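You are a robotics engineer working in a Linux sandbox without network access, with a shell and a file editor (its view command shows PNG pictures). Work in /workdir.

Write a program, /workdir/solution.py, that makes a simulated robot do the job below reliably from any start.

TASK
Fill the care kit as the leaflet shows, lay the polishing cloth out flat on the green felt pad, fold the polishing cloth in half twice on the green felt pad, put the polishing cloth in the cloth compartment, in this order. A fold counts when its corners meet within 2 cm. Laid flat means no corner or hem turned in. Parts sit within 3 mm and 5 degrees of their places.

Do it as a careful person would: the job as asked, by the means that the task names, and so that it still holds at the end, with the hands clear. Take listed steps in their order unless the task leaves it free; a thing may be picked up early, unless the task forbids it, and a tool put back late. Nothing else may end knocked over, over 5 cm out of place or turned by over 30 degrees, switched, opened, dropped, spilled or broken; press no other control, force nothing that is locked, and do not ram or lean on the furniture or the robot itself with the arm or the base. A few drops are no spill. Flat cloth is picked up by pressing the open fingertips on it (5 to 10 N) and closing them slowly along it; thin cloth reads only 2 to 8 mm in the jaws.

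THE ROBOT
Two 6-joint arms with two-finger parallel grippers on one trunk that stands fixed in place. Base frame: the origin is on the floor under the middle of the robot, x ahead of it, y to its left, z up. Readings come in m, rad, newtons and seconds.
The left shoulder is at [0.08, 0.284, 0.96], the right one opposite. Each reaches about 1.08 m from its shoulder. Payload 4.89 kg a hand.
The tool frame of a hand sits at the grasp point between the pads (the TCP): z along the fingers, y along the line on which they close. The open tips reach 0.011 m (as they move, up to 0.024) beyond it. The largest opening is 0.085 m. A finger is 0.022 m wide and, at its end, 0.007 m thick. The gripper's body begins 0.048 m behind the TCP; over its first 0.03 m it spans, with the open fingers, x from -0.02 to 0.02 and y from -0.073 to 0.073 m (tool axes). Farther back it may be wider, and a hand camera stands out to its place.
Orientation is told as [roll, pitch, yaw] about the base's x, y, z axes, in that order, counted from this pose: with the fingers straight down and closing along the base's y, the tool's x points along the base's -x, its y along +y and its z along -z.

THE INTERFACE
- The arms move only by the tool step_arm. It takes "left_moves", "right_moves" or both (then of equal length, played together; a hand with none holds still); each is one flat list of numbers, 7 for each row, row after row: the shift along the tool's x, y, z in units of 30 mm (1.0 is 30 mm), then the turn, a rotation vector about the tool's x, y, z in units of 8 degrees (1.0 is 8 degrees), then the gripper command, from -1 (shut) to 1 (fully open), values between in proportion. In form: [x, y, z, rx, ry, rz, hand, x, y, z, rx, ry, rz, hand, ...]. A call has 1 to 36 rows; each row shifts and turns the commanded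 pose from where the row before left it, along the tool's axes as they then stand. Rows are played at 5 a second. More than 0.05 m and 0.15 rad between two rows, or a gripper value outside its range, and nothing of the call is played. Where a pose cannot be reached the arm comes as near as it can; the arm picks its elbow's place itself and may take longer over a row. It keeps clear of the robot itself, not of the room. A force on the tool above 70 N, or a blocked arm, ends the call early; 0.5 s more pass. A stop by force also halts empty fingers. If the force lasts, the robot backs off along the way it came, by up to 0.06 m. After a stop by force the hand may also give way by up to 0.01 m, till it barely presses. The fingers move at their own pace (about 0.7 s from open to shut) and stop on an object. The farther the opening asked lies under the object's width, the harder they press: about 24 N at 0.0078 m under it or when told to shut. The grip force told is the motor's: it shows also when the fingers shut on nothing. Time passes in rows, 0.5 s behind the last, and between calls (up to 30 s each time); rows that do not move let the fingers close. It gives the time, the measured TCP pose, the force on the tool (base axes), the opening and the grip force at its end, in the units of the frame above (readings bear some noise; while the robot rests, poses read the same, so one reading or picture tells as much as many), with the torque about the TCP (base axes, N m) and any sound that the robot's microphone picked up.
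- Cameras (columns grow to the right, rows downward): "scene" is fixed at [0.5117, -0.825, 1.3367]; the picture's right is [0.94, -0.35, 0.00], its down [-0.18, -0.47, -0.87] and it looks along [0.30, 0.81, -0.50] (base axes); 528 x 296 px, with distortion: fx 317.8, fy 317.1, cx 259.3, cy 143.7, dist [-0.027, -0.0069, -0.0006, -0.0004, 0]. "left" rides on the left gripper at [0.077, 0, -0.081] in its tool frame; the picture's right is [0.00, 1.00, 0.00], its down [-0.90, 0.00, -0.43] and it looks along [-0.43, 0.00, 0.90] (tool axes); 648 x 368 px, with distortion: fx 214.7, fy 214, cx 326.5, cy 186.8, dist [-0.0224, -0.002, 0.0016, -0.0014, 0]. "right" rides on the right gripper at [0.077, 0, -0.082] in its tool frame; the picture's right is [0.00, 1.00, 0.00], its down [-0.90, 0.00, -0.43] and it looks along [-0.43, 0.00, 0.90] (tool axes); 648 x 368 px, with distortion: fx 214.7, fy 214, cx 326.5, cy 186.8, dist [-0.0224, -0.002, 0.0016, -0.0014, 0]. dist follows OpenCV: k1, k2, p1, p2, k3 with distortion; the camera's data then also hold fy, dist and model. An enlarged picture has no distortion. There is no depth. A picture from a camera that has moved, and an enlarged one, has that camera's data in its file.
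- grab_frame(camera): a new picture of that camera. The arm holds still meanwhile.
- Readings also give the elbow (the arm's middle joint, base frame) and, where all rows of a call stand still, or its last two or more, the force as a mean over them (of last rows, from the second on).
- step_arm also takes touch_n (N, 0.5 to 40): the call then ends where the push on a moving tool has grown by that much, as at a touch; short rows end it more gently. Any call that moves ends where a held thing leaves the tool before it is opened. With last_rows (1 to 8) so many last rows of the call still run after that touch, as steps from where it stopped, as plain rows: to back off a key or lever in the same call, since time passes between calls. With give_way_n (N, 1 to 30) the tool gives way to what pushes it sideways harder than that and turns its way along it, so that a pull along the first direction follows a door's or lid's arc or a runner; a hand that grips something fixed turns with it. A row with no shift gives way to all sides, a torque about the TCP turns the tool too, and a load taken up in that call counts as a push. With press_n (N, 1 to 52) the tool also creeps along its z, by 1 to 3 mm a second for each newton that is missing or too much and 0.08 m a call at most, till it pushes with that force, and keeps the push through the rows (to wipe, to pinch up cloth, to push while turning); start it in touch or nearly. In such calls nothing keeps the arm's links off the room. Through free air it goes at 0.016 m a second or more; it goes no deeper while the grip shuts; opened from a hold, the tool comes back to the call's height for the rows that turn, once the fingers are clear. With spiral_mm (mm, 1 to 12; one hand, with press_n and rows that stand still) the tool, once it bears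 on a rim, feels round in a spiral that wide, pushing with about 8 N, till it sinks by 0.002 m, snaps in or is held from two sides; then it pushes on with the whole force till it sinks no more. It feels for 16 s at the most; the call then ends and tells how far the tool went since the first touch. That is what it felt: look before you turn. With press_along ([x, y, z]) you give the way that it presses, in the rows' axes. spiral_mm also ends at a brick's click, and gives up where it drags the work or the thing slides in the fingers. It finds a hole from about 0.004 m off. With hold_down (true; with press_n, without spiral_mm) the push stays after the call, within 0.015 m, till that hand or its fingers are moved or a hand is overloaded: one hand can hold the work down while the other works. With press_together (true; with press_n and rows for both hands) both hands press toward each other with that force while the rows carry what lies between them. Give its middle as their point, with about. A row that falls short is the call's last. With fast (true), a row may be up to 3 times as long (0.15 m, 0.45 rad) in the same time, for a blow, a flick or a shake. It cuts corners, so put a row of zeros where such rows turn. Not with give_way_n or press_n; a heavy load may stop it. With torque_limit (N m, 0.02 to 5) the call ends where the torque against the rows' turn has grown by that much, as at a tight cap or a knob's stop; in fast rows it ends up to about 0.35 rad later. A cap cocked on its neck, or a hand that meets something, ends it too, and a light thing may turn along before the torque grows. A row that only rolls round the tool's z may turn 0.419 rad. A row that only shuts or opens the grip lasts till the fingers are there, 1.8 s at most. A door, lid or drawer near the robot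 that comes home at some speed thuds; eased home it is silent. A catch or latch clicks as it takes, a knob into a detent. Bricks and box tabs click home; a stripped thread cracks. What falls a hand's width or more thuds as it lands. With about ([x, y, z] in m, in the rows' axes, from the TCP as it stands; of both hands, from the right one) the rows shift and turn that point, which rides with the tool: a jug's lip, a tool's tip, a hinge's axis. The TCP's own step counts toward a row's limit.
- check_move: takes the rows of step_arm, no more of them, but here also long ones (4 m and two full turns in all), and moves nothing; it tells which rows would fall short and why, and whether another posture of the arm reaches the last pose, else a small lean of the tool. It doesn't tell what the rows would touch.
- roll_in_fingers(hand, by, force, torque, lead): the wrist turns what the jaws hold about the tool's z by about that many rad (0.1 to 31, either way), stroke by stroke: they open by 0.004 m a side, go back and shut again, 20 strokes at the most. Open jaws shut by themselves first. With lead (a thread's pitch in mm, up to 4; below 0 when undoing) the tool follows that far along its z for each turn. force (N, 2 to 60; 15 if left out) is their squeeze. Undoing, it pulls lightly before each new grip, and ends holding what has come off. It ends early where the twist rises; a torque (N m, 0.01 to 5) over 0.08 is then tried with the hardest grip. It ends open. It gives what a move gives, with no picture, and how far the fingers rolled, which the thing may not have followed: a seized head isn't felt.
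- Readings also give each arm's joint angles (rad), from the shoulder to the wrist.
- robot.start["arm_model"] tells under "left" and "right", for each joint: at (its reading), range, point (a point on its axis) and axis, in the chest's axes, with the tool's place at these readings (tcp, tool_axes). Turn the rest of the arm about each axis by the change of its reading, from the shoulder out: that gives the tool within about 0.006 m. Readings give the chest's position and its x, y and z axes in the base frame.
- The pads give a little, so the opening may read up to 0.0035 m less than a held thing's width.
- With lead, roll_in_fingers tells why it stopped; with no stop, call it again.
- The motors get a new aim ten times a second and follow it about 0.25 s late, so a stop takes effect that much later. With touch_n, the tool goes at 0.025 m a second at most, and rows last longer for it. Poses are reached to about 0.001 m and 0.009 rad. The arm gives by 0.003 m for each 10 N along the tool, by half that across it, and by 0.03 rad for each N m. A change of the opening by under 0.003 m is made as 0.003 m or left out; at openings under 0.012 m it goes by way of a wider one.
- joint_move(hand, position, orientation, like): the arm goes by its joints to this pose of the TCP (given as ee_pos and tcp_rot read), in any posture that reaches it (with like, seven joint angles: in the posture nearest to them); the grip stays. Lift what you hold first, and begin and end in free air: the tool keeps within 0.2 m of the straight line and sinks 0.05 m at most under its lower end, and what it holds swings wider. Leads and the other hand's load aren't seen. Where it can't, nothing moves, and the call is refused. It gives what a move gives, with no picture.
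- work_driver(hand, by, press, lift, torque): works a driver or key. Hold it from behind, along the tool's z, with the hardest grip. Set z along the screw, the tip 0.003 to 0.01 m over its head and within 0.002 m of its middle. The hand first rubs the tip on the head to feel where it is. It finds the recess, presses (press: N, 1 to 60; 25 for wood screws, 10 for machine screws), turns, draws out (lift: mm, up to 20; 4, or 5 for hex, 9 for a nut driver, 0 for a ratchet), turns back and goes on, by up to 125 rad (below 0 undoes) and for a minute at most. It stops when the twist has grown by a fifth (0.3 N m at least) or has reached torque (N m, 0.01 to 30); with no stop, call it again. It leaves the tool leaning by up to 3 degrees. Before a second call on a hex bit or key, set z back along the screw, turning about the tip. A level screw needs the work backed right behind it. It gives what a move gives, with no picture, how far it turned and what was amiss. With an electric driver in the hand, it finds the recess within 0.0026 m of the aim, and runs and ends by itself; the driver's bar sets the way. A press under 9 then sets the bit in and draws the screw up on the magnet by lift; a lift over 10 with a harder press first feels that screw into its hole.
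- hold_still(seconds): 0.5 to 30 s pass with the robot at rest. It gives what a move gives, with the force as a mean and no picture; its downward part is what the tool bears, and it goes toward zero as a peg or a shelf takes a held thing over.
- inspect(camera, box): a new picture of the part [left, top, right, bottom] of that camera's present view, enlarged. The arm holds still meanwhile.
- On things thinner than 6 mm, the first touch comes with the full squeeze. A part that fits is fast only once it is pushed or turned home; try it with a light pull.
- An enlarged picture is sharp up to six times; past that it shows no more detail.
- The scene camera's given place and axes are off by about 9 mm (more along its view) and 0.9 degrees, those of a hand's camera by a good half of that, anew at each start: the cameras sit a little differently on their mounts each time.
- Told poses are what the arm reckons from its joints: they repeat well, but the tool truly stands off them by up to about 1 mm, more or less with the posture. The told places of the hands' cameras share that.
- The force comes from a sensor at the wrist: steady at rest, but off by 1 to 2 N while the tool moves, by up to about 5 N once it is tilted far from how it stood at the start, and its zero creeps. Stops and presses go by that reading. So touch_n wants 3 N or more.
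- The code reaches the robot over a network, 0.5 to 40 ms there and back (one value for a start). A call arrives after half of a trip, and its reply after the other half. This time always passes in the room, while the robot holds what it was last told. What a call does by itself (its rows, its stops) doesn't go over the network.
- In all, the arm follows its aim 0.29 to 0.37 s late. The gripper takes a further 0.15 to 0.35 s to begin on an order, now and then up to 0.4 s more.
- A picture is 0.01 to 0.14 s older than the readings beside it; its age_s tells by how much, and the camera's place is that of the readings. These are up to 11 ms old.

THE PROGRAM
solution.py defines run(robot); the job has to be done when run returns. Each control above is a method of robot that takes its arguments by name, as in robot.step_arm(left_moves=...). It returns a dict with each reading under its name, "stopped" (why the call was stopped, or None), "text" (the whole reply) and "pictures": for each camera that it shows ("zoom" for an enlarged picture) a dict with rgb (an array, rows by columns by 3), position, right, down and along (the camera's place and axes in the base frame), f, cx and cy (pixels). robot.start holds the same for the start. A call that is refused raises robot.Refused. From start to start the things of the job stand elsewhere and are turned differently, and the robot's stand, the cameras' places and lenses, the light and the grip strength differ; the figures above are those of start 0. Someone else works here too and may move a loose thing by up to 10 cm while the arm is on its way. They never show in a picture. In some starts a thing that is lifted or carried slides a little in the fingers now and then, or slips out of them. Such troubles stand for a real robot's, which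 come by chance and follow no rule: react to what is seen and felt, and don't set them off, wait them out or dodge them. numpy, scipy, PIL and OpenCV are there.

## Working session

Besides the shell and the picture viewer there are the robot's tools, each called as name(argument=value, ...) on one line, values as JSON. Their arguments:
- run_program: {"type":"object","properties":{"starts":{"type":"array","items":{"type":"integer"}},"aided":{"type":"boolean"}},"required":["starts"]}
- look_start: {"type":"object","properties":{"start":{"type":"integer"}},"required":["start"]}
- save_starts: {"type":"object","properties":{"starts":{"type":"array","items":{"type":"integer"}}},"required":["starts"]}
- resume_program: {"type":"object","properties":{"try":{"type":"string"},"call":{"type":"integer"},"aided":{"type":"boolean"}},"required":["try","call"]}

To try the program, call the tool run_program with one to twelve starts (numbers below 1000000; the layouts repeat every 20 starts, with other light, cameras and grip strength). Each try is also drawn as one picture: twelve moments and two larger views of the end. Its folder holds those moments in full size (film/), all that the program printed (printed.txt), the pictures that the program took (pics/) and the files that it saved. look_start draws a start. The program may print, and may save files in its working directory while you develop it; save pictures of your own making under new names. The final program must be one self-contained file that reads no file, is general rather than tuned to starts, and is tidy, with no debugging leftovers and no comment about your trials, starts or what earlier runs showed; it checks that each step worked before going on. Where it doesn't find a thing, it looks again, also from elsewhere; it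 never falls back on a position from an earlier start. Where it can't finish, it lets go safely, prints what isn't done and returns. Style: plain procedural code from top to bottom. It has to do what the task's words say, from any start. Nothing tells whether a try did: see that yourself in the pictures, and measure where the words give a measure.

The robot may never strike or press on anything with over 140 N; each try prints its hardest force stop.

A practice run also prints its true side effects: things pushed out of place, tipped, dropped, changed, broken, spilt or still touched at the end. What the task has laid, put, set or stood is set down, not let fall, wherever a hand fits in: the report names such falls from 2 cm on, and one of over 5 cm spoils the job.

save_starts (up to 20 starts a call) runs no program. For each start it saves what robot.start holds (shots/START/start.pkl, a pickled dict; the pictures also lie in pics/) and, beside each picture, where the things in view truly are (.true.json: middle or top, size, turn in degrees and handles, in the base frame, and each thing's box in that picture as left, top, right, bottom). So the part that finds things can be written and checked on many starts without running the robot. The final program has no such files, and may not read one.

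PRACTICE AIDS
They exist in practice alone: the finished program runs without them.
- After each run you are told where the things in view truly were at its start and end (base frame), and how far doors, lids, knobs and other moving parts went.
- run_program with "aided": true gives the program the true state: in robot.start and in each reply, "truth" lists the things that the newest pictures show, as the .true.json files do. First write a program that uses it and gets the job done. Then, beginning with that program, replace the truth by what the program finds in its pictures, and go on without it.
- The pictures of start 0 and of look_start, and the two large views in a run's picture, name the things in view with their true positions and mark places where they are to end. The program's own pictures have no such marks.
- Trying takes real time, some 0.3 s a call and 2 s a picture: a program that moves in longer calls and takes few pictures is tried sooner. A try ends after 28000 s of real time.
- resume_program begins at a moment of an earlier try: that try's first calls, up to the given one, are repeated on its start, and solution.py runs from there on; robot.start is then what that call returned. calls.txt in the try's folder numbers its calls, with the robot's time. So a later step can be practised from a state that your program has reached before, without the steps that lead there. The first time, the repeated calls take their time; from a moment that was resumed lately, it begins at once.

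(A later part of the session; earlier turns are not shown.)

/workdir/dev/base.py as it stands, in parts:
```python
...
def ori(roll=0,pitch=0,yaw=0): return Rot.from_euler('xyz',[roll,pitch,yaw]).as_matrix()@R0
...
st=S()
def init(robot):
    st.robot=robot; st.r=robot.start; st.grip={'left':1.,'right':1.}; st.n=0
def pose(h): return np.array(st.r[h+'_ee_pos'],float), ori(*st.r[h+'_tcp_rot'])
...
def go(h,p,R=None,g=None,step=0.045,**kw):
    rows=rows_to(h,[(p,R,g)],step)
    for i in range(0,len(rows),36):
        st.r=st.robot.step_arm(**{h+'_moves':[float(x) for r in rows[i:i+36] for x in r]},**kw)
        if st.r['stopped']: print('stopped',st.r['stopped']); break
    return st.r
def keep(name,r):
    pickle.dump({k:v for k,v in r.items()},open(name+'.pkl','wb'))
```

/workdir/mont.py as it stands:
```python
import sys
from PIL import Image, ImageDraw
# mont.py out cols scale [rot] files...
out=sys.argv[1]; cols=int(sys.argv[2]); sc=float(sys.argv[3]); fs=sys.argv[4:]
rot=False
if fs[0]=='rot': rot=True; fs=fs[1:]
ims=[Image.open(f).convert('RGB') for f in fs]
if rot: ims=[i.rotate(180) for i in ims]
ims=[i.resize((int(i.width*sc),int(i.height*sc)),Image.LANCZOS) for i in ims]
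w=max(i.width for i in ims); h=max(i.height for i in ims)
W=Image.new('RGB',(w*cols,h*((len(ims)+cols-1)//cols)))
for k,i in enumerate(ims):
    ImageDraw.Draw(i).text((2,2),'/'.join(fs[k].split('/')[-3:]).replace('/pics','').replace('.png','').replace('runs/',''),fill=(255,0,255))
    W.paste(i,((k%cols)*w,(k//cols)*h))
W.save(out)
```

View /workdir/v/a.png

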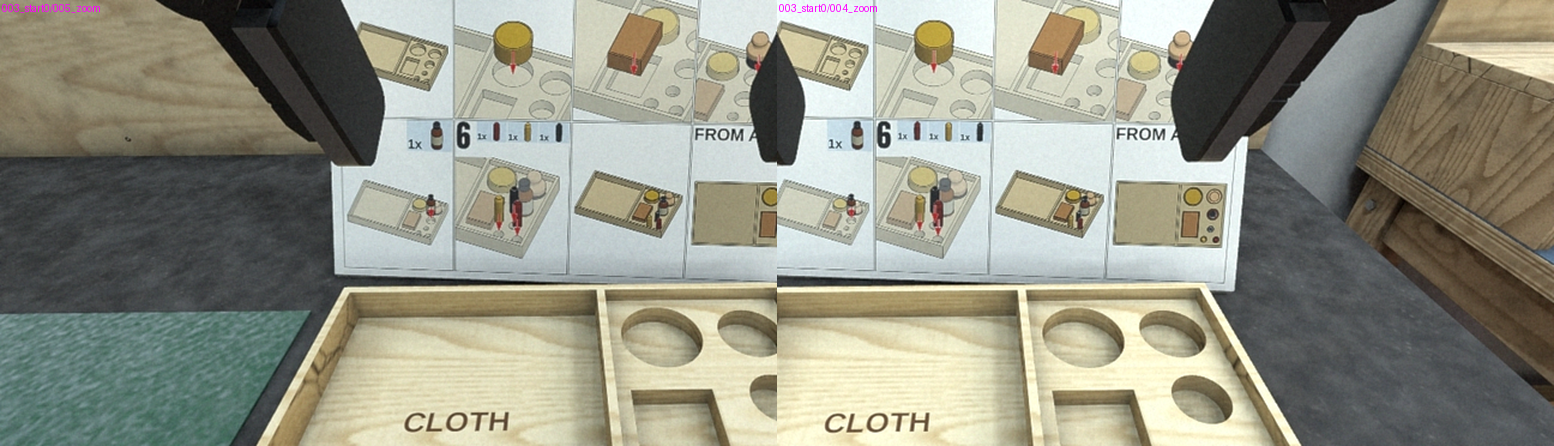

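View /workdir/v/b.png

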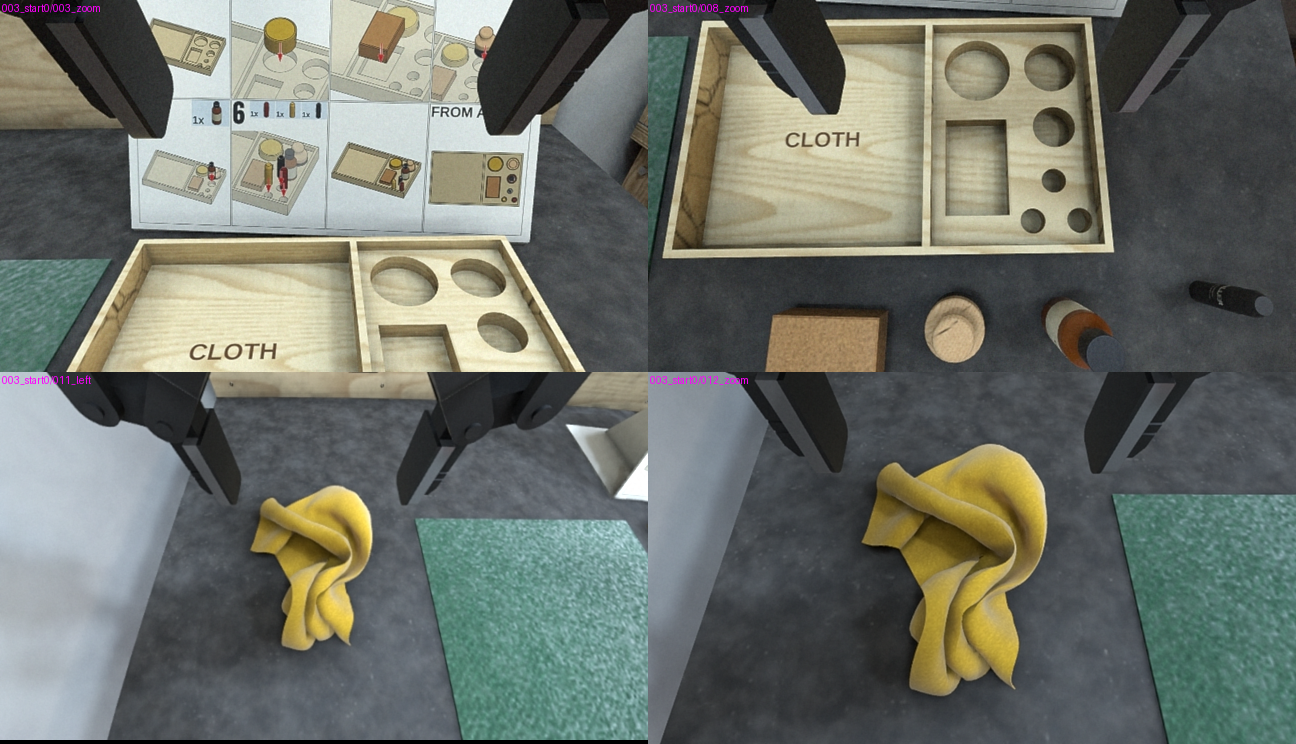

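```bash
cd /workdir; cat > dev/kin.py <<'E'
import numpy as np, pickle
from base import ori
d=pickle.load(open('/workdir/shots/0/start.pkl','rb'))
for h in ('left','right'):
    m=d['arm_model'][h]; P=np.array(m['point'])+[0,0,0.96]; A=np.array(m['axis']); tcp=np.array(m['tcp'])+[0,0,.96]
    n=A[1]
    fl=lambda v: v-n*(v@n)
    print(h,'L1',np.linalg.norm(fl(P[3]-P[1])),'L2',np.linalg.norm(fl(P[4]-P[3])),'off',(P[6]-P[0])@n,'d5',(P[6]-P[5])@A[5],'d6',P[5][2]-tcp[2])
def stretch(h,p,R):
    b=np.array([0.06,0.42 if h=='left' else -0.42,0.96]); off=0.0297 if h=='left' else 0.134
    w=np.array(p)-0.2421*R[:,2]-b
    r=np.hypot(w[0],w[1]); th=np.arctan2(w[1],w[0])-np.arcsin(off/r)
    n=np.array([-np.sin(th),np.cos(th),0]); a=np.cross(R[:,2],n); a/=np.linalg.norm(a)
    q=w-0.1*a-off*n
    return np.linalg.norm(q)
E
cd dev; python3 kin.py
```

```text
left L1 0.42503704655836455 L2 0.3920623510733598 off -0.13417058999999998 d5 0.09995143999999997 d6 0.24209999999999998
right L1 0.42501930539071286 L2 0.3920469073938506 off 0.13398860999999998 d5 -0.09999657999999995 d6 0.24209999999999998
```

```bash
cd /workdir; cat >> dev/base.py <<'E'
def stretch(h,p,R):
    s=1 if h=='left' else -1
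    b=np.array([0.06,0.42*s,0.96]); off=-0.134*s
    w=np.array(p)-0.2421*R[:,2]-b
    r=np.hypot(w[0],w[1]); th=np.arctan2(w[1],w[0])-np.arcsin(off/r)
    n=np.array([-np.sin(th),np.cos(th),0]); a=np.cross(R[:,2],n); a/=np.linalg.norm(a)
    return np.linalg.norm(w-0.1*a-off*n)
def truth(r=None):
    return {t['name']:t for t in (r or st.r)['truth']}
E
cd dev; python3 -c "
from base import *
print(stretch('right',[0.8709,-0.2336,0.9401],ori(0,0.241,0)), stretch('left',[0.9172,0.5331,0.9313],ori()))
for h,p in [('right',[0.995,0.065,0.755]),('left',[0.995,0.065,0.755]),('left',[0.995,0.365,0.755]),('right',[0.97,-0.24,0.77]),('right',[0.97,-0.24,0.87]),('right',[0.97,-0.31,0.89]),('right',[0.695,0.365,0.755]),('left',[0.945,-0.085,0.755]),('right',[0.945,-0.085,0.755]),('left',[1.034,0.529,0.755]),('right',[0.995,0.065,1.05]),('right',[0.845,0.065,1.1]),('right',[0.8,0.215,1.1])]:
    s=1 if h=='left' else -1
    az=np.arctan2(p[1]-0.42*s,p[0]-0.06)
    print(h,p,[round(stretch(h,p,ori(0,-np.radians(t),az)),3) for t in (0,10,20,30,40,50,60,75)])
"
cat > e2.py <<'E'
def run(robot):
    init(robot)
    T=truth()
    c=np.array(T['cloth compartment']['top'])
    def shot(name,h,box=None):
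        r=robot.inspect(camera=h,box=box) if box else robot.grab_frame(camera=h)
        r['state']=st.r; keep(name,r)
    r=go('right',[c[0]-0.06,c[1]-0.17,1.0],ori(0,-0.5,0))
    shot('leaf0','right',[226,170,426,300])
    r=go('right',[c[0]+0.03,c[1]-0.19,0.92],ori(0,-0.9,0))
    shot('leaf1','right',[226,100,426,240])
    r=go('right',[c[0]-0.16,c[1]-0.15,0.97],ori(0,0.25,0))
    shot('all','right')
    shot('all2','right',[120,40,530,290])
    r=go('right',[c[0]-0.04,c[1]-0.17,0.88],ori(0,0.1,0))
    shot('tray0','right',[200,40,450,270])
    r=go('right',[c[0]-0.02,c[1]-0.2,0.88],ori(0,0.,-1.3))
    shot('tray1','right',[200,40,450,270])
    r=go('right',[c[0]-0.02,c[1]-0.15,0.88],ori(0,0.,1.3))
    shot('tray2','right',[200,40,450,270])
    r=go('left',[0.75,0.35,1.0],ori(0,0.2,0))
    shot('cl0','left')
    cl=truth(robot.grab_frame(camera='left'))['polishing cloth']['centre']
    r=go('left',[min(cl[0],0.88),cl[1],0.9],ori(0,0.1,0))
    shot('cl1','left',[176,50,476,290])
E
cd ..; cat dev/base.py dev/e2.py > solution.py
```

```text
0.8169254420813397 0.7837924115080852
right [0.995, 0.065, 0.755] [np.float64(0.945), np.float64(0.904), np.float64(0.867), np.float64(0.837), np.float64(0.815), np.float64(0.803), np.float64(0.801), np.float64(0.818)]
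left [0.995, 0.065, 0.755] [np.float64(0.892), np.float64(0.85), np.float64(0.813), np.float64(0.783), np.float64(0.761), np.float64(0.749), np.float64(0.748), np.float64(0.766)]
left [0.995, 0.365, 0.755] [np.float64(0.828), np.float64(0.786), np.float64(0.749), np.float64(0.719), np.float64(0.697), np.float64(0.686), np.float64(0.685), np.float64(0.705)]
right [0.97, -0.24, 0.77] [np.float64(0.82), np.float64(0.778), np.float64(0.74), np.float64(0.709), np.float64(0.687), np.float64(0.674), np.float64(0.673), np.float64(0.692)]
right [0.97, -0.24, 0.87] [np.float64(0.832), np.float64(0.788), np.float64(0.747), np.float64(0.712), np.float64(0.684), np.float64(0.665), np.float64(0.657), np.float64(0.666)]
right [0.97, -0.31, 0.89] [np.float64(0.825), np.float64(0.781), np.float64(0.739), np.float64(0.703), np.float64(0.674), np.float64(0.654), np.float64(0.644), np.float64(0.651)]
right [0.695, 0.365, 0.755] [np.float64(0.902), np.float64(0.86), np.float64(0.823), np.float64(0.793), np.float64(0.771), np.float64(0.759), np.float64(0.758), np.float64(0.776)]
left [0.945, -0.085, 0.755] [np.float64(0.911), np.float64(0.869), np.float64(0.832), np.float64(0.802), np.float64(0.78), np.float64(0.768), np.float64(0.767), np.float64(0.785)]
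right [0.945, -0.085, 0.755] [np.float64(0.838), np.float64(0.796), np.float64(0.759), np.float64(0.729), np.float64(0.707), np.float64(0.695), np.float64(0.695), np.float64(0.714)]
left [1.034, 0.529, 0.755] [np.float64(0.872), np.float64(0.83), np.float64(0.793), np.float64(0.763), np.float64(0.741), np.float64(0.729), np.float64(0.728), np.float64(0.747)]
right [0.995, 0.065, 1.05] [np.float64(1.001), np.float64(0.956), np.float64(0.912), np.float64(0.872), np.float64(0.838), np.float64(0.811), np.float64(0.792), np.float64(0.784)]
right [0.845, 0.065, 1.1] [np.float64(0.898), np.float64(0.852), np.float64(0.807), np.float64(0.765), np.float64(0.727), np.float64(0.696), np.float64(0.673), np.float64(0.658)]
right [0.8, 0.215, 1.1] [np.float64(0.946), np.float64(0.901), np.float64(0.856), np.float64(0.814), np.float64(0.777), np.float64(0.746), np.float64(0.724), np.float64(0.711)]
```

run_program(starts=[0,1,2,3], aided=true)

```text
start 0: the program ran to its end; ended at 20 s after 18 calls; force stops 0; side effects: none; picture: runs/004_start0/film.png
truly, at the start (base frame, m): cork block middle [0.742, -0.123, 0.755], turned 178.0 degrees; wax tin middle [0.687, -0.008, 0.756], turned -85.0 degrees; wax brush middle [0.757, -0.22, 0.77], turned -63.0 degrees; oil bottle middle [0.757, -0.307, 0.786], turned -105.0 degrees; yellow wax stick middle [0.7, -0.277, 0.771], turned -88.0 degrees; red wax stick middle [0.686, -0.15, 0.771], turned 168.0 degrees; black wax stick middle [0.776, -0.425, 0.771], turned 149.0 degrees; polishing cloth middle [0.948, 0.533, 0.757], its own corners [[0.846, 0.575, 0.741], [0.845, 0.498, 0.75], [1.034, 0.529, 0.741], [0.968, 0.628, 0.742]], 30% lying open; green felt pad top [0.845, 0.215, 0.743], turned -90.0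 degrees; cloth compartment top [0.912, -0.1, 0.746], turned -90.0 degrees; care kit tray middle [0.912, -0.17, 0.757], turned -90.0 degrees
truly, at the end (base frame, m): cork block middle [0.742, -0.123, 0.755], turned 178.0 degrees; wax tin middle [0.687, -0.008, 0.756], turned -85.0 degrees; wax brush middle [0.757, -0.22, 0.77], turned -63.0 degrees; oil bottle middle [0.757, -0.307, 0.786], turned -105.0 degrees; yellow wax stick middle [0.7, -0.277, 0.771], turned -88.0 degrees; red wax stick middle [0.686, -0.15, 0.771], turned 168.0 degrees; black wax stick middle [0.776, -0.425, 0.771], turned 149.0 degrees; polishing cloth middle [0.948, 0.533, 0.757], its own corners [[0.846, 0.575, 0.741], [0.845, 0.498, 0.75], [1.034, 0.529, 0.741], [0.968, 0.628, 0.742]], 30% lying open; green felt pad top [0.845, 0.215, 0.743], turned -90.0 degrees; cloth compartment top [0.912, -0.1, 0.746], turned -90.0 degrees; care kit tray middle [0.912, -0.17, 0.757], turned -90.0 degrees; leaflet middle [1.145, -0.18, 0.873], turned -94.0 degrees

start 1: the program ran to its end; ended at 18 s after 18 calls; force stops 0; side effects: none; picture: runs/004_start1/film.png
truly, at the start (base frame, m): cork block middle [0.743, -0.076, 0.755], turned -88.0 degrees; wax tin middle [0.747, -0.001, 0.756], turned 93.0 degrees; wax brush middle [0.668, -0.162, 0.77], turned -174.0 degrees; oil bottle middle [0.734, -0.317, 0.786], turned 154.0 degrees; yellow wax stick middle [0.839, -0.391, 0.771], turned 150.0 degrees; red wax stick middle [0.675, -0.275, 0.771], turned -86.0 degrees; black wax stick middle [0.673, -0.094, 0.771], turned -63.0 degrees; polishing cloth middle [0.89, 0.503, 0.758], its own corners [[0.814, 0.563, 0.756], [0.79, 0.495, 0.749], [0.984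, 0.458, 0.741], [0.955, 0.592, 0.741]], 27% lying open; green felt pad top [0.845, 0.215, 0.743], turned -90.0 degrees; cloth compartment top [0.912, -0.1, 0.746], turned -90.0 degrees
truly, at the end (base frame, m): cork block middle [0.743, -0.076, 0.755], turned -88.0 degrees; wax tin middle [0.747, -0.001, 0.756], turned 93.0 degrees; wax brush middle [0.668, -0.162, 0.77], turned -174.0 degrees; oil bottle middle [0.734, -0.317, 0.786], turned 154.0 degrees; yellow wax stick middle [0.839, -0.391, 0.771], turned 150.0 degrees; red wax stick middle [0.675, -0.275, 0.771], turned -86.0 degrees; black wax stick middle [0.673, -0.094, 0.771], turned -63.0 degrees; polishing cloth middle [0.89, 0.503, 0.758], its own corners [[0.814, 0.563, 0.756], [0.79, 0.495, 0.749], [0.984, 0.458, 0.741], [0.955, 0.592, 0.741]], 27% lying open; green felt pad top [0.845, 0.215, 0.743], turned -90.0 degrees; cloth compartment top [0.912, -0.1, 0.746], turned -90.0 degrees; care kit tray middle [0.912, -0.17, 0.757], turned -90.0 degrees; leaflet middle [1.179, -0.189, 0.873], turned -91.0 degrees

start 2: the program ran to its end; ended at 19 s after 18 calls; force stops 0; side effects: none; picture: runs/004_start2/film.png
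truly, at the start (base frame, m): cork block middle [0.752, -0.131, 0.755], turned -90.0 degrees; wax tin middle [0.757, -0.05, 0.756], turned -58.0 degrees; wax brush middle [0.75, -0.31, 0.77], turned 153.0 degrees; oil bottle middle [0.671, -0.068, 0.786], turned -131.0 degrees; yellow wax stick middle [0.691, -0.425, 0.771], turned 44.0 degrees; red wax stick middle [0.731, -0.386, 0.771], turned -48.0 degrees; black wax stick middle [0.677, -0.156, 0.771], turned 173.0 degrees; polishing cloth middle [0.911, 0.526, 0.759], its own corners [[0.82, 0.546, 0.746], [0.835, 0.468, 0.756], [0.999, 0.542, 0.741], [0.944, 0.636, 0.741]], 26% lying open; green felt pad top [0.845, 0.165, 0.743], turned -90.0 degrees; cloth compartment top [0.912, -0.15, 0.746], turned -90.0 degrees
truly, at the end (base frame, m): cork block middle [0.752, -0.131, 0.755], turned -90.0 degrees; wax tin middle [0.757, -0.05, 0.756], turned -58.0 degrees; wax brush middle [0.75, -0.31, 0.77], turned 153.0 degrees; oil bottle middle [0.671, -0.068, 0.786], turned -131.0 degrees; yellow wax stick middle [0.691, -0.425, 0.771], turned 44.0 degrees; red wax stick middle [0.731, -0.386, 0.771], turned -48.0 degrees; black wax stick middle [0.677, -0.156, 0.771], turned 173.0 degrees; polishing cloth middle [0.911, 0.526, 0.759], its own corners [[0.82, 0.546, 0.746], [0.835, 0.468, 0.756], [0.999, 0.542, 0.741], [0.944, 0.636, 0.741]], 26% lying open; green felt pad top [0.845, 0.165, 0.743], turned -90.0 degrees; cloth compartment top [0.912, -0.15, 0.746], turned -90.0 degrees; care kit tray middle [0.912, -0.22, 0.757], turned -90.0 degrees; leaflet middle [1.19, -0.171, 0.873], turned -100.0 degrees

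start 3: the program ran to its end; ended at 17 s after 18 calls; force stops 0; side effects: none; picture: runs/004_start3/film.png
truly, at the start (base frame, m): cork block middle [0.653, -0.134, 0.755], turned -90.0 degrees; wax tin middle [0.653, -0.056, 0.756], turned 169.0 degrees; wax brush middle [0.694, -0.377, 0.77], turned 8.0 degrees; oil bottle middle [0.668, -0.221, 0.786], turned -110.0 degrees; yellow wax stick middle [0.636, -0.363, 0.771], turned -131.0 degrees; red wax stick middle [0.735, -0.537, 0.771], turned -172.0 degrees; black wax stick middle [0.673, -0.459, 0.771], turned -133.0 degrees; polishing cloth middle [0.787, 0.511, 0.757], its own corners [[0.694, 0.546, 0.741], [0.695, 0.467, 0.749], [0.872, 0.515, 0.741], [0.86, 0.607, 0.743]], 28% lying open; green felt pad top [0.795, 0.165, 0.743], turned -90.0 degrees; cloth compartment top [0.862, -0.15, 0.746], turned -90.0 degrees; care kit tray middle [0.862, -0.22, 0.757], turned -90.0 degrees
truly, at the end (base frame, m): cork block middle [0.653, -0.134, 0.755], turned -90.0 degrees; wax tin middle [0.653, -0.056, 0.756], turned 169.0 degrees; wax brush middle [0.694, -0.377, 0.77], turned 8.0 degrees; oil bottle middle [0.668, -0.221, 0.786], turned -110.0 degrees; yellow wax stick middle [0.636, -0.363, 0.771], turned -131.0 degrees; red wax stick middle [0.735, -0.537, 0.771], turned -172.0 degrees; black wax stick middle [0.673, -0.459, 0.771], turned -133.0 degrees; polishing cloth middle [0.787, 0.511, 0.757], its own corners [[0.694, 0.546, 0.741], [0.695, 0.467, 0.749], [0.872, 0.515, 0.741], [0.86, 0.607, 0.743]], 28% lying open; green felt pad top [0.795, 0.165, 0.743], turned -90.0 degrees; cloth compartment top [0.862, -0.15, 0.746], turned -90.0 degrees; care kit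 tray middle [0.862, -0.22, 0.757], turned -90.0 degrees; leaflet middle [1.102, -0.262, 0.873], turned -83.0 degrees
```

```bash
cd /workdir; ls runs/004_start0 runs/004_start0/pics | tr '\n' ' '; python3 mont.py v/a.png 2 1 rot runs/004_start{0,1,2,3}/pics/004_zoom.png; ls runs/004_start0/pics/*zoom.png
```

```text
runs/004_start0: all.pkl all2.pkl calls.txt cl0.pkl cl1.pkl film film.png leaf0.pkl leaf1.pkl pics printed.txt solution.py tray0.pkl tray1.pkl tray2.pkl  runs/004_start0/pics: 000_left.json 000_left.png 000_right.json 000_right.png 000_scene.json 000_scene.png 002_zoom.json 002_zoom.png 004_zoom.json 004_zoom.png 007_right.json 007_right.png 008_zoom.json 008_zoom.png 010_zoom.json 010_zoom.png 012_zoom.json 012_zoom.png 015_zoom.json 015_zoom.png 017_left.json 017_left.png 018_left.json 018_left.png 021_zoom.json 021_zoom.png runs/004_start0/pics/002_zoom.png
runs/004_start0/pics/004_zoom.png
runs/004_start0/pics/008_zoom.png
runs/004_start0/pics/010_zoom.png
runs/004_start0/pics/012_zoom.png
runs/004_start0/pics/015_zoom.png
runs/004_start0/pics/021_zoom.png
```

```bash
cd /workdir; P=runs/004_start0/pics; python3 mont.py v/b.png 3 0.75 rot $P/002_zoom.png $P/007_right.png $P/008_zoom.png $P/010_zoom.png $P/012_zoom.png $P/015_zoom.png
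```

```text
(no output)
```

View /workdir/v/a.png

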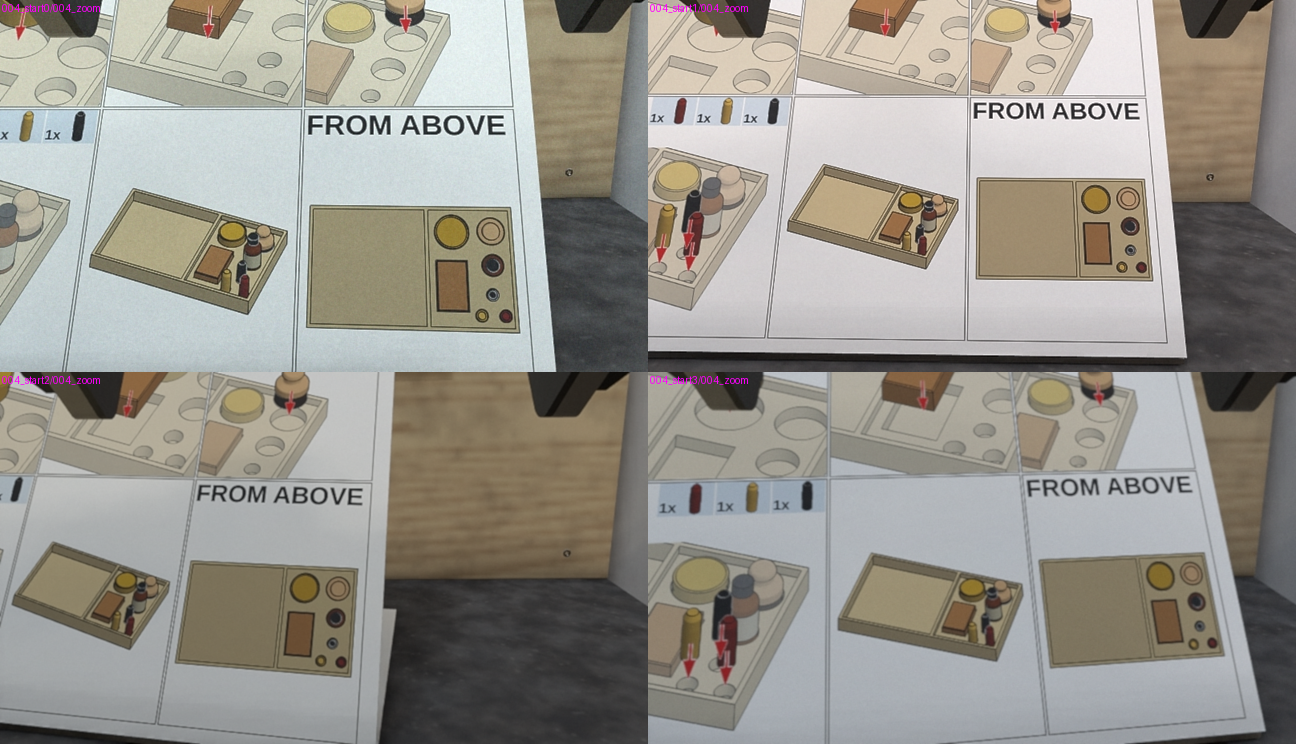

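View /workdir/v/b.png

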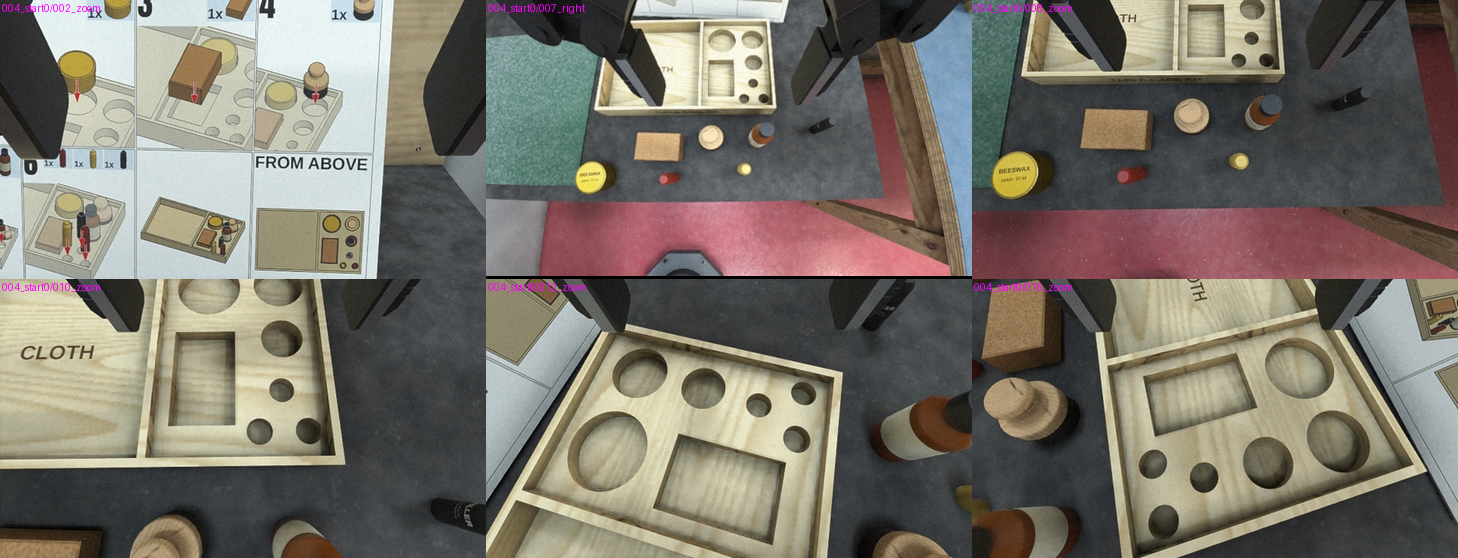

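```bash
cd /workdir; cat > dev/vis.py <<'E'
import numpy as np, cv2, pickle
def proj(pic,P):
    P=np.asarray(P,float)-pic['position']
    z=P@pic['along']; x=P@pic['right']/z; y=P@pic['down']/z
    if 'dist' in pic:
        k1,k2,p1,p2,k3=pic['dist']; r2=x*x+y*y; k=1+k1*r2+k2*r2*r2+k3*r2**3
        x,y=x*k+2*p1*x*y+p2*(r2+2*x*x), y*k+p1*(r2+2*y*y)+2*p2*x*y
    return np.stack([pic['f']*x+pic['cx'],pic.get('fy',pic['f'])*y+pic['cy']],-1)
def load(f):
    r=pickle.load(open(f,'rb')); return r,list(r['pictures'].values())[0]
E
cd dev; python3 -c "
from vis import *
ims=[]
for s in range(4):
    r,p=load(f'../runs/004_start{s}/cl1.pkl'); im=p['rgb'].copy()
    t=[t for t in r['truth'] if 'polishing' in t['name']][0]
    for i,c in enumerate(proj(p,t['own_corners'])):
        cv2.circle(im,tuple(int(x) for x in c),5,(255,0,255),1)
    ims.append(cv2.resize(im[::-1,::-1][20:,130:520],None,fx=1.0,fy=1.0))
cv2.imwrite('../v/a.png',np.hstack(ims)[...,::-1])
"
```

```text
(no output)
```

View /workdir/v/a.png

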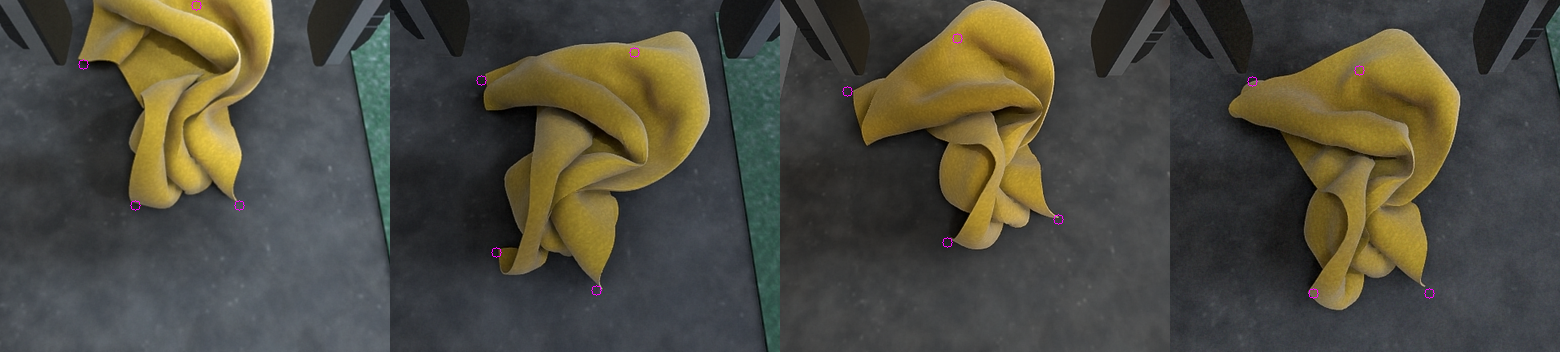

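```bash
cd /workdir; cat >> dev/base.py <<'E'
def call(**kw):
    t0=time.time()
    st.r=st.robot.step_arm(**kw); st.n+=1
    return st.r
def flat(rows): return [float(x) for r in rows for x in r]
def brief(tag,h):
    r=st.r; print(f"{tag:10s} t={r['t']:.1f} p={r[h+'_ee_pos']} rot={r[h+'_tcp_rot']} F={r[h+'_wrist_force']} w={r[h+'_width']} ff={r[h+'_finger_force']}",r['stopped'] or '', [l for l in r['text'].split('\n')[14:] if not l.startswith(('chest','left joints','right joints'))])
def G(w): return float(np.clip(w/0.085*2-1,-1,1))
def both(wl,wr,n,**kw):
    rows={}
    for h,w in (('left',wl),('right',wr)):
        p,R=pose(h); out=[]
        for k,(q,Q,g) in enumerate(w):
            q=np.array(q,float); rv=Rot.from_matrix(R.T@Q).as_rotvec(); m=n[k]; d=(q-p)/m
            for i in range(m):
                out.append(list(R.T@d/0.03)+list(rv/m/np.radians(8))+[g]); R=R@Rot.from_rotvec(rv/m).as_matrix()
            p=q; st.grip[h]=g
        rows[h]=out
    for i in range(0,len(rows['left']),36):
        call(left_moves=flat(rows['left'][i:i+36]),right_moves=flat(rows['right'][i:i+36]),**kw)
        if st.r['stopped']: print('stopped',st.r['stopped']); break
def shot(name,cam,box=None,at=None,size=0.3):
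    if at is not None:
        if cam=='scene': pic=st.robot.start['pictures'].get('scene') or st.scene
        else:
            p,R=pose(cam); pic=dict(position=p+R@[0.077,0,-0.081],right=R@[0,1,0],down=R@[-0.903,0,-0.429],along=R@[-0.429,0,0.903],f=214.7,cx=326.5,cy=186.8)
        d=np.array(at)-pic['position']; z=d@pic['along']; u=pic['f']*(d@pic['right'])/z+pic['cx']; v=pic['f']*(d@pic['down'])/z+pic['cy']; s=pic['f']*size/z/2
        W,H=(528,296) if cam=='scene' else (648,368)
        box=[int(max(0,u-s)),int(max(0,v-s)),int(min(W,u+s)),int(min(H,v+s))]
    r=st.robot.inspect(camera=cam,box=box) if box else st.robot.grab_frame(camera=cam)
    r['state']=st.r; keep(name,r)
    cv2.imwrite(name+'.png',list(r['pictures'].values())[0]['rgb'][...,::-1])
    for t in r.get('truth',[]):
        if 'polishing' in t['name']:
            st.cloth=t; print('   ',name,t['own_corners'],t['top_z'],t['lies_open'])
    return r
def pinch(h,p,R,w=0.04,press=6,rows=8):
    p=np.array(p,float)
    go(h,p+[0,0,0.09],R,G(w))
    go(h,p+[0,0,0.032],R,G(w)); brief('above',h)
    go(h,p+[0,0,0.010],R,G(w),touch_n=4); brief('touch',h)
    rs=[[0]*6+[G(w)]]*2+[[0]*6+[G(w*(1-(i+1)/rows))] for i in range(rows)]+[[0]*6+[-1]]*2
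    call(**{h+'_moves':flat(rs)},press_n=press); st.grip[h]=-1; brief('pinch',h)
E
cat > dev/e3.py <<'E'
def run(robot):
    init(robot)
    T=truth(); c=np.array(T['polishing cloth']['own_corners']); m=np.array(T['polishing cloth']['centre'])
    d=(m-c[1])[:2]; d/=np.linalg.norm(d); yaw=np.arctan2(d[1],d[0])
    p=np.r_[c[1][:2]+d*0.02,0.74]
    t0=time.time()
    pinch('left',p,ori(0,0,yaw)); print(time.time()-t0)
    shot('a0','left',[226,120,426,330])
    go('left',p+[0,0,0.08]); brief('lift','left')
    shot('a1','left',[176,100,476,330])
    go('right',[0.62,-0.1,1.0],ori(1.2,0,0)@Rot.from_euler('z',np.pi/2).as_matrix()); brief('r','right')
    go('left',[0.72,0.25,1.2],ori(0,0,0)); brief('lift','left'); print(time.time()-t0)
    shot('a2','right')
    shot('a3','scene',at=[0.72,0.25,1.0],size=0.6)
    robot.hold_still(seconds=2)
    shot('a4','scene',at=[0.72,0.25,1.0],size=0.6)
    shot('a5','left'); print(time.time()-t0)
E
cat dev/base.py dev/e3.py > solution.py
```

```text
(no output)
```

run_program(starts=[3], aided=true)

```text
start 3: the program ran to its end; ended at 18 s after 14 calls; force stops 0; side effects: polishing cloth is still touched; picture: runs/005_start3/film.png
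truly, at the start (base frame, m): cork block middle [0.653, -0.134, 0.755], turned -90.0 degrees; wax tin middle [0.653, -0.056, 0.756], turned 169.0 degrees; wax brush middle [0.694, -0.377, 0.77], turned 8.0 degrees; oil bottle middle [0.668, -0.221, 0.786], turned -110.0 degrees; yellow wax stick middle [0.636, -0.363, 0.771], turned -131.0 degrees; red wax stick middle [0.735, -0.537, 0.771], turned -172.0 degrees; black wax stick middle [0.673, -0.459, 0.771], turned -133.0 degrees; polishing cloth middle [0.787, 0.511, 0.757], its own corners [[0.694, 0.546, 0.741], [0.695, 0.467, 0.749], [0.872, 0.515, 0.741], [0.86, 0.607, 0.743]], 28% lying open; green felt pad top [0.795, 0.165, 0.743], turned -90.0 degrees; cloth compartment top [0.862, -0.15, 0.746], turned -90.0 degrees; care kit tray middle [0.862, -0.22, 0.757], turned -90.0 degrees
truly, at the end (base frame, m): cork block middle [0.653, -0.134, 0.755], turned -90.0 degrees; wax tin middle [0.653, -0.056, 0.756], turned 169.0 degrees; wax brush middle [0.694, -0.377, 0.77], turned 8.0 degrees; oil bottle middle [0.668, -0.221, 0.786], turned -110.0 degrees; yellow wax stick middle [0.636, -0.363, 0.771], turned -131.0 degrees; red wax stick middle [0.735, -0.537, 0.771], turned -172.0 degrees; black wax stick middle [0.673, -0.459, 0.771], turned -133.0 degrees; polishing cloth middle [0.747, 0.255, 1.048], its own corners [[0.687, 0.282, 1.006], [0.699, 0.249, 1.184], [0.708, 0.203, 0.98], [0.75, 0.306, 0.864]], 13% lying open; green felt pad top [0.795, 0.165, 0.743], turned -90.0 degrees; cloth compartment top [0.862, -0.15, 0.746], turned -90.0 degrees; care kit tray middle [0.862, -0.22, 0.757], turned -90.0 degrees
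row 1 (left hand): the force on the tool changed by as much as was asked; the commanded pose now lies on the row's line, as far along as the tool got
touch      t=4.2 p=[0.713, 0.4756, 0.7646] rot=[-0.002, -0.003, 0.441] F=[-0.3, 0.4, 1.5] w=0.04 ff=0.2 stopped in row 1 (left hand): the force on the tool changed by as much as was asked; the commanded pose now lies on the row's line, as far along as the tool got ['right_finger_force: 0.0', 'right_joint angles: [-0.058, 0.248, 0.0, 1.436, 1.682, 1.571, -0.058]', 'right_elbow: [0.1641, -0.4188, 1.3721]', "stopped in row 1 (left hand): the force on the tool changed by as much as was asked; the commanded pose now lies on the row's line, as far along as the tool got"]
pinch      t=7.6 p=[0.7142, 0.476, 0.7659] rot=[0.002, -0.007, 0.445] F=[-0.3, 0.4, 6.0] w=0.0022 ff=38.9  ['right_wrist_torque: [-0.08, -0.03, 0.0]', 'right_width: 0.0853', 'right_finger_force: 0.0', 'right_joint angles: [-0.058, 0.248, 0.0, 1.436, 1.682, 1.571, -0.058]', 'right_elbow: [0.1641, -0.4188, 1.3721]']
11.953814506530762
    a0 [[0.685, 0.526, 0.741], [0.695, 0.467, 0.75], [0.872, 0.515, 0.741], [0.859, 0.607, 0.743]] 0.804 0.28
lift       t=8.7 p=[0.7121, 0.4755, 0.8178] rot=[-0.004, 0.002, 0.445] F=[0.0, -0.5, -0.7] w=0.0022 ff=38.9  ['right_finger_force: 0.0', 'right_joint angles: [-0.058, 0.248, 0.0, 1.436, 1.682, 1.571, -0.058]', 'right_elbow: [0.1641, -0.4188, 1.3721]']
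    a1 [[0.672, 0.511, 0.742], [0.694, 0.466, 0.802], [0.876, 0.519, 0.741], [0.861, 0.606, 0.742]] 0.823 0.29
r          t=12.2 p=[0.6197, -0.1, 1.0006] rot=[-0.004, 1.203, -1.573] F=[0.8, 2.3, -1.3] w=0.0853 ff=0.0  ['right_finger_force: 0.0', 'right_joint angles: [-0.072, 0.367, 0.0, 1.895, 2.072, 0.375, 1.368]', 'right_elbow: [0.213, -0.424, 1.357]']
lift       t=14.8 p=[0.7193, 0.2487, 1.1993] rot=[0.002, 0.005, 0.002] F=[-0.3, 0.2, -0.7] w=0.0022 ff=38.9  ['right_finger_force: 0.0', 'right_joint angles: [-0.072, 0.367, 0.0, 1.899, 2.079, 0.374, 1.368]', 'right_elbow: [0.213, -0.424, 1.357]']
33.35371255874634
    a2 [[0.685, 0.277, 1.005], [0.699, 0.249, 1.184], [0.706, 0.196, 0.982], [0.745, 0.276, 0.861]] 1.205 0.12
    a3 [[0.683, 0.278, 1.006], [0.699, 0.249, 1.184], [0.705, 0.197, 0.982], [0.745, 0.277, 0.861]] 1.205 0.13
    a4 [[0.686, 0.282, 1.006], [0.699, 0.249, 1.184], [0.708, 0.204, 0.98], [0.75, 0.308, 0.864]] 1.205 0.13
    a5 [[0.687, 0.282, 1.006], [0.699, 0.249, 1.184], [0.708, 0.204, 0.98], [0.75, 0.307, 0.864]] 1.205 0.13
40.33705186843872
```

```bash
cd /workdir; P=runs/005_start3; python3 mont.py v/a.png 3 0.8 $P/a{0,1,2,3,4,5}.png; sed -i "s/, \[l for l in r\['text'\].split.*\$/, [l[:150] for l in r['text'].split('\\\\n') if not l.startswith(('chest','left joints','right joints','left_','right_','t:','stopped'))])/; s/r\['stopped'\] or ''/(r['stopped'] or '')[:70]/" dev/base.py; grep -n "def brief" -A1 dev/base.py
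```

```text
47:def brief(tag,h):
48-    r=st.r; print(f"{tag:10s} t={r['t']:.1f} p={r[h+'_ee_pos']} rot={r[h+'_tcp_rot']} F={r[h+'_wrist_force']} w={r[h+'_width']} ff={r[h+'_finger_force']}",(r['stopped'] or '')[:70], [l[:150] for l in r['text'].split('\n') if not l.startswith(('chest','left joints','right joints','left_','right_','t:','stopped'))])
```

View /workdir/v/a.png

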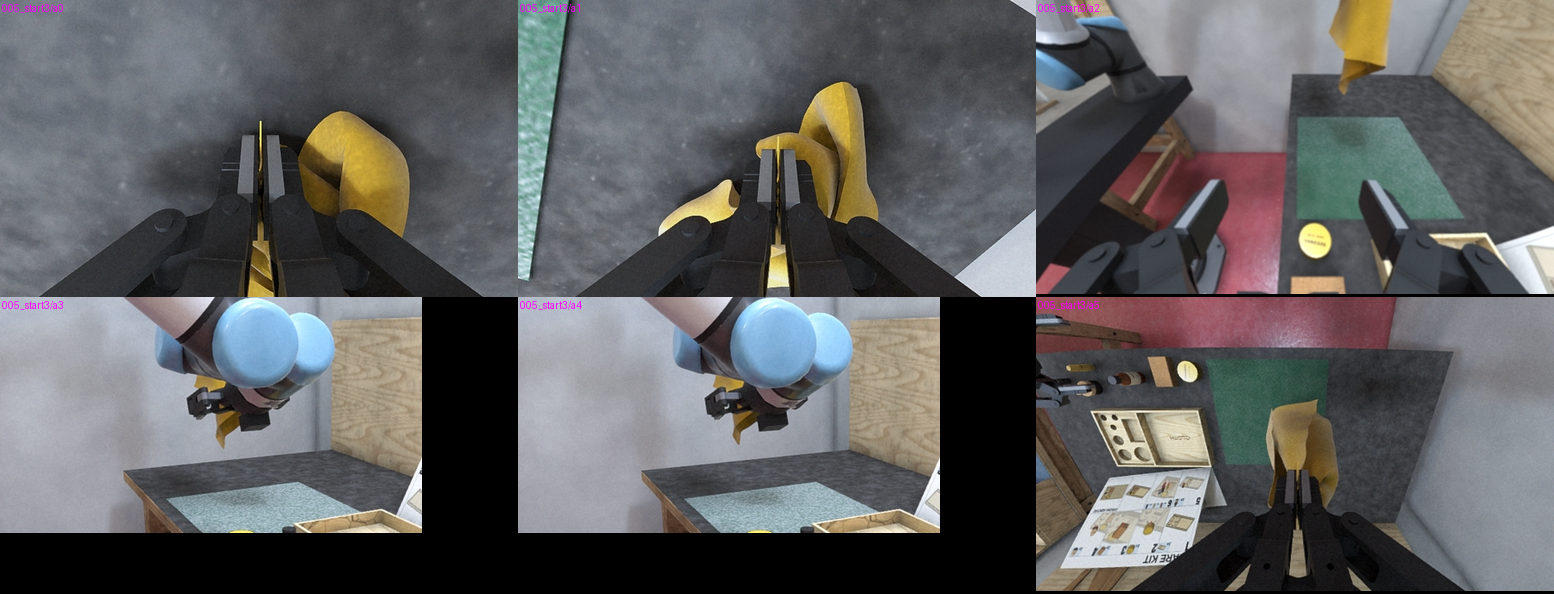

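```bash
cd /workdir
cat >> dev/base.py <<'E'
def tilt_for(h,p,yaw,lim=0.79,lo=0):
    for t in range(lo,80,2):
        if stretch(h,p,ori(0,-np.radians(t),yaw))<lim: return -np.radians(t)
    return -np.radians(60)
def tips(p,R,ext=0.023):
    return np.array(p,float)-R[:,2]*ext+[0,0,0.011*abs(R[2,0])]
def pinch2(h,p,R,w=0.04,press=6,rows=6):
    q=tips(p,R)
    go(h,q+[0,0,0.07],R,G(w))
    go(h,q+[0,0,0.012],R,G(w))
    go(h,q+[0,0,-0.012],R,G(w),touch_n=4); brief('touch',h)
    rs=[[0]*6+[G(w)]]*1+[[0]*6+[G(w*(1-(i+1)/rows))] for i in range(rows)]+[[0]*6+[-1]]*2
    call(**{h+'_moves':flat(rs)},press_n=press,press_along=[float(x) for x in R.T@[0,0,-1]]); st.grip[h]=-1; brief('pinch',h)
def resume(robot):
    init(robot)
    for h in ('left','right'): st.grip[h]=-1 if st.r[h+'_width']<0.012 else G(st.r[h+'_width'])
def corners(): return np.array(st.cloth['own_corners'])
def release(h,w=0.035,up=0.08):
    p,R=pose(h); go(h,p,R,G(w)); go(h,p+[0,0,up],R,G(w))
E
sed -i "s/if st.r\['stopped'\]: print('stopped',st.r\['stopped'\]); break/if st.r['stopped']:\n            if 'as was asked' not in st.r['stopped']: print('stopped',st.r['stopped'])\n            break/" dev/base.py
cat > dev/e4.py <<'E'
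def run(robot):
    init(robot)
    T=truth(); c=np.array(T['polishing cloth']['own_corners']); m=np.array(T['polishing cloth']['centre']); P=np.array(T['green felt pad']['top'])
    d=(m-c[1])[:2]; d/=np.linalg.norm(d); yaw=np.arctan2(d[1],d[0])
    p=np.r_[c[1][:2]+d*0.02,0.74]
    pinch2('left',p,ori(0,0,yaw))
    go('left',p+[0,0,0.15]); 
    RL=ori(0,0,-1.2)
    go('left',[P[0]-0.05,P[1]+0.1,1.13],RL)
    go('left',[P[0]-0.05,P[1]-0.14,1.11],RL,step=0.02); robot.hold_still(seconds=1.5)
    go('left',[P[0]-0.05,P[1]-0.08,1.06],RL,step=0.02)
    go('left',[P[0]-0.05,P[1]+0.23,0.79],RL,step=0.02)
    go('right',[P[0]-0.08,P[1]-0.1,0.93],ori(0,-0.1,0.5))
    shot('b0','right',[176,60,526,300])
    c=corners(); yaw=1.0
    p=np.r_[c[3][:2]+[0,0.02],0.743]
    RR=ori(0,tilt_for('right',p,yaw),yaw)
    pinch2('right',p,RR)
    RR=ori(0,-0.5,0.9); RL=ori(0,-0.1,-1.2)
    both([([P[0]+0.05,P[1]+0.15,0.97],RL,-1)],[([P[0]+0.05,P[1]-0.14,0.97],RR,-1)],[12]); brief('up','right')
    shot('b1','scene',at=[P[0],P[1],0.88],size=0.5); shot('b2','left')
    both([([P[0]+0.05,P[1]+0.165,0.97],RL,-1)],[([P[0]+0.05,P[1]-0.14,0.97],RR,-1)],[3]); brief('up','right'); brief('up','left')
    shot('b3','right')
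    both([([P[0]+0.04,P[1]+0.16,0.92],RL,-1),([P[0]-0.12,P[1]+0.16,0.775],RL,-1)],[([P[0]+0.04,P[1]-0.14,0.92],RR,-1),([P[0]-0.12,P[1]-0.14,0.775],RR,-1)],[3,12])
    release('left')
    go('left',[P[0],P[1]+0.05,0.95],ori(0,0.1,0))
    shot('b4','left',[176,60,476,300]); print(st.n)
E
cat dev/base.py dev/e4.py > solution.py
```

```text
(no output)
```

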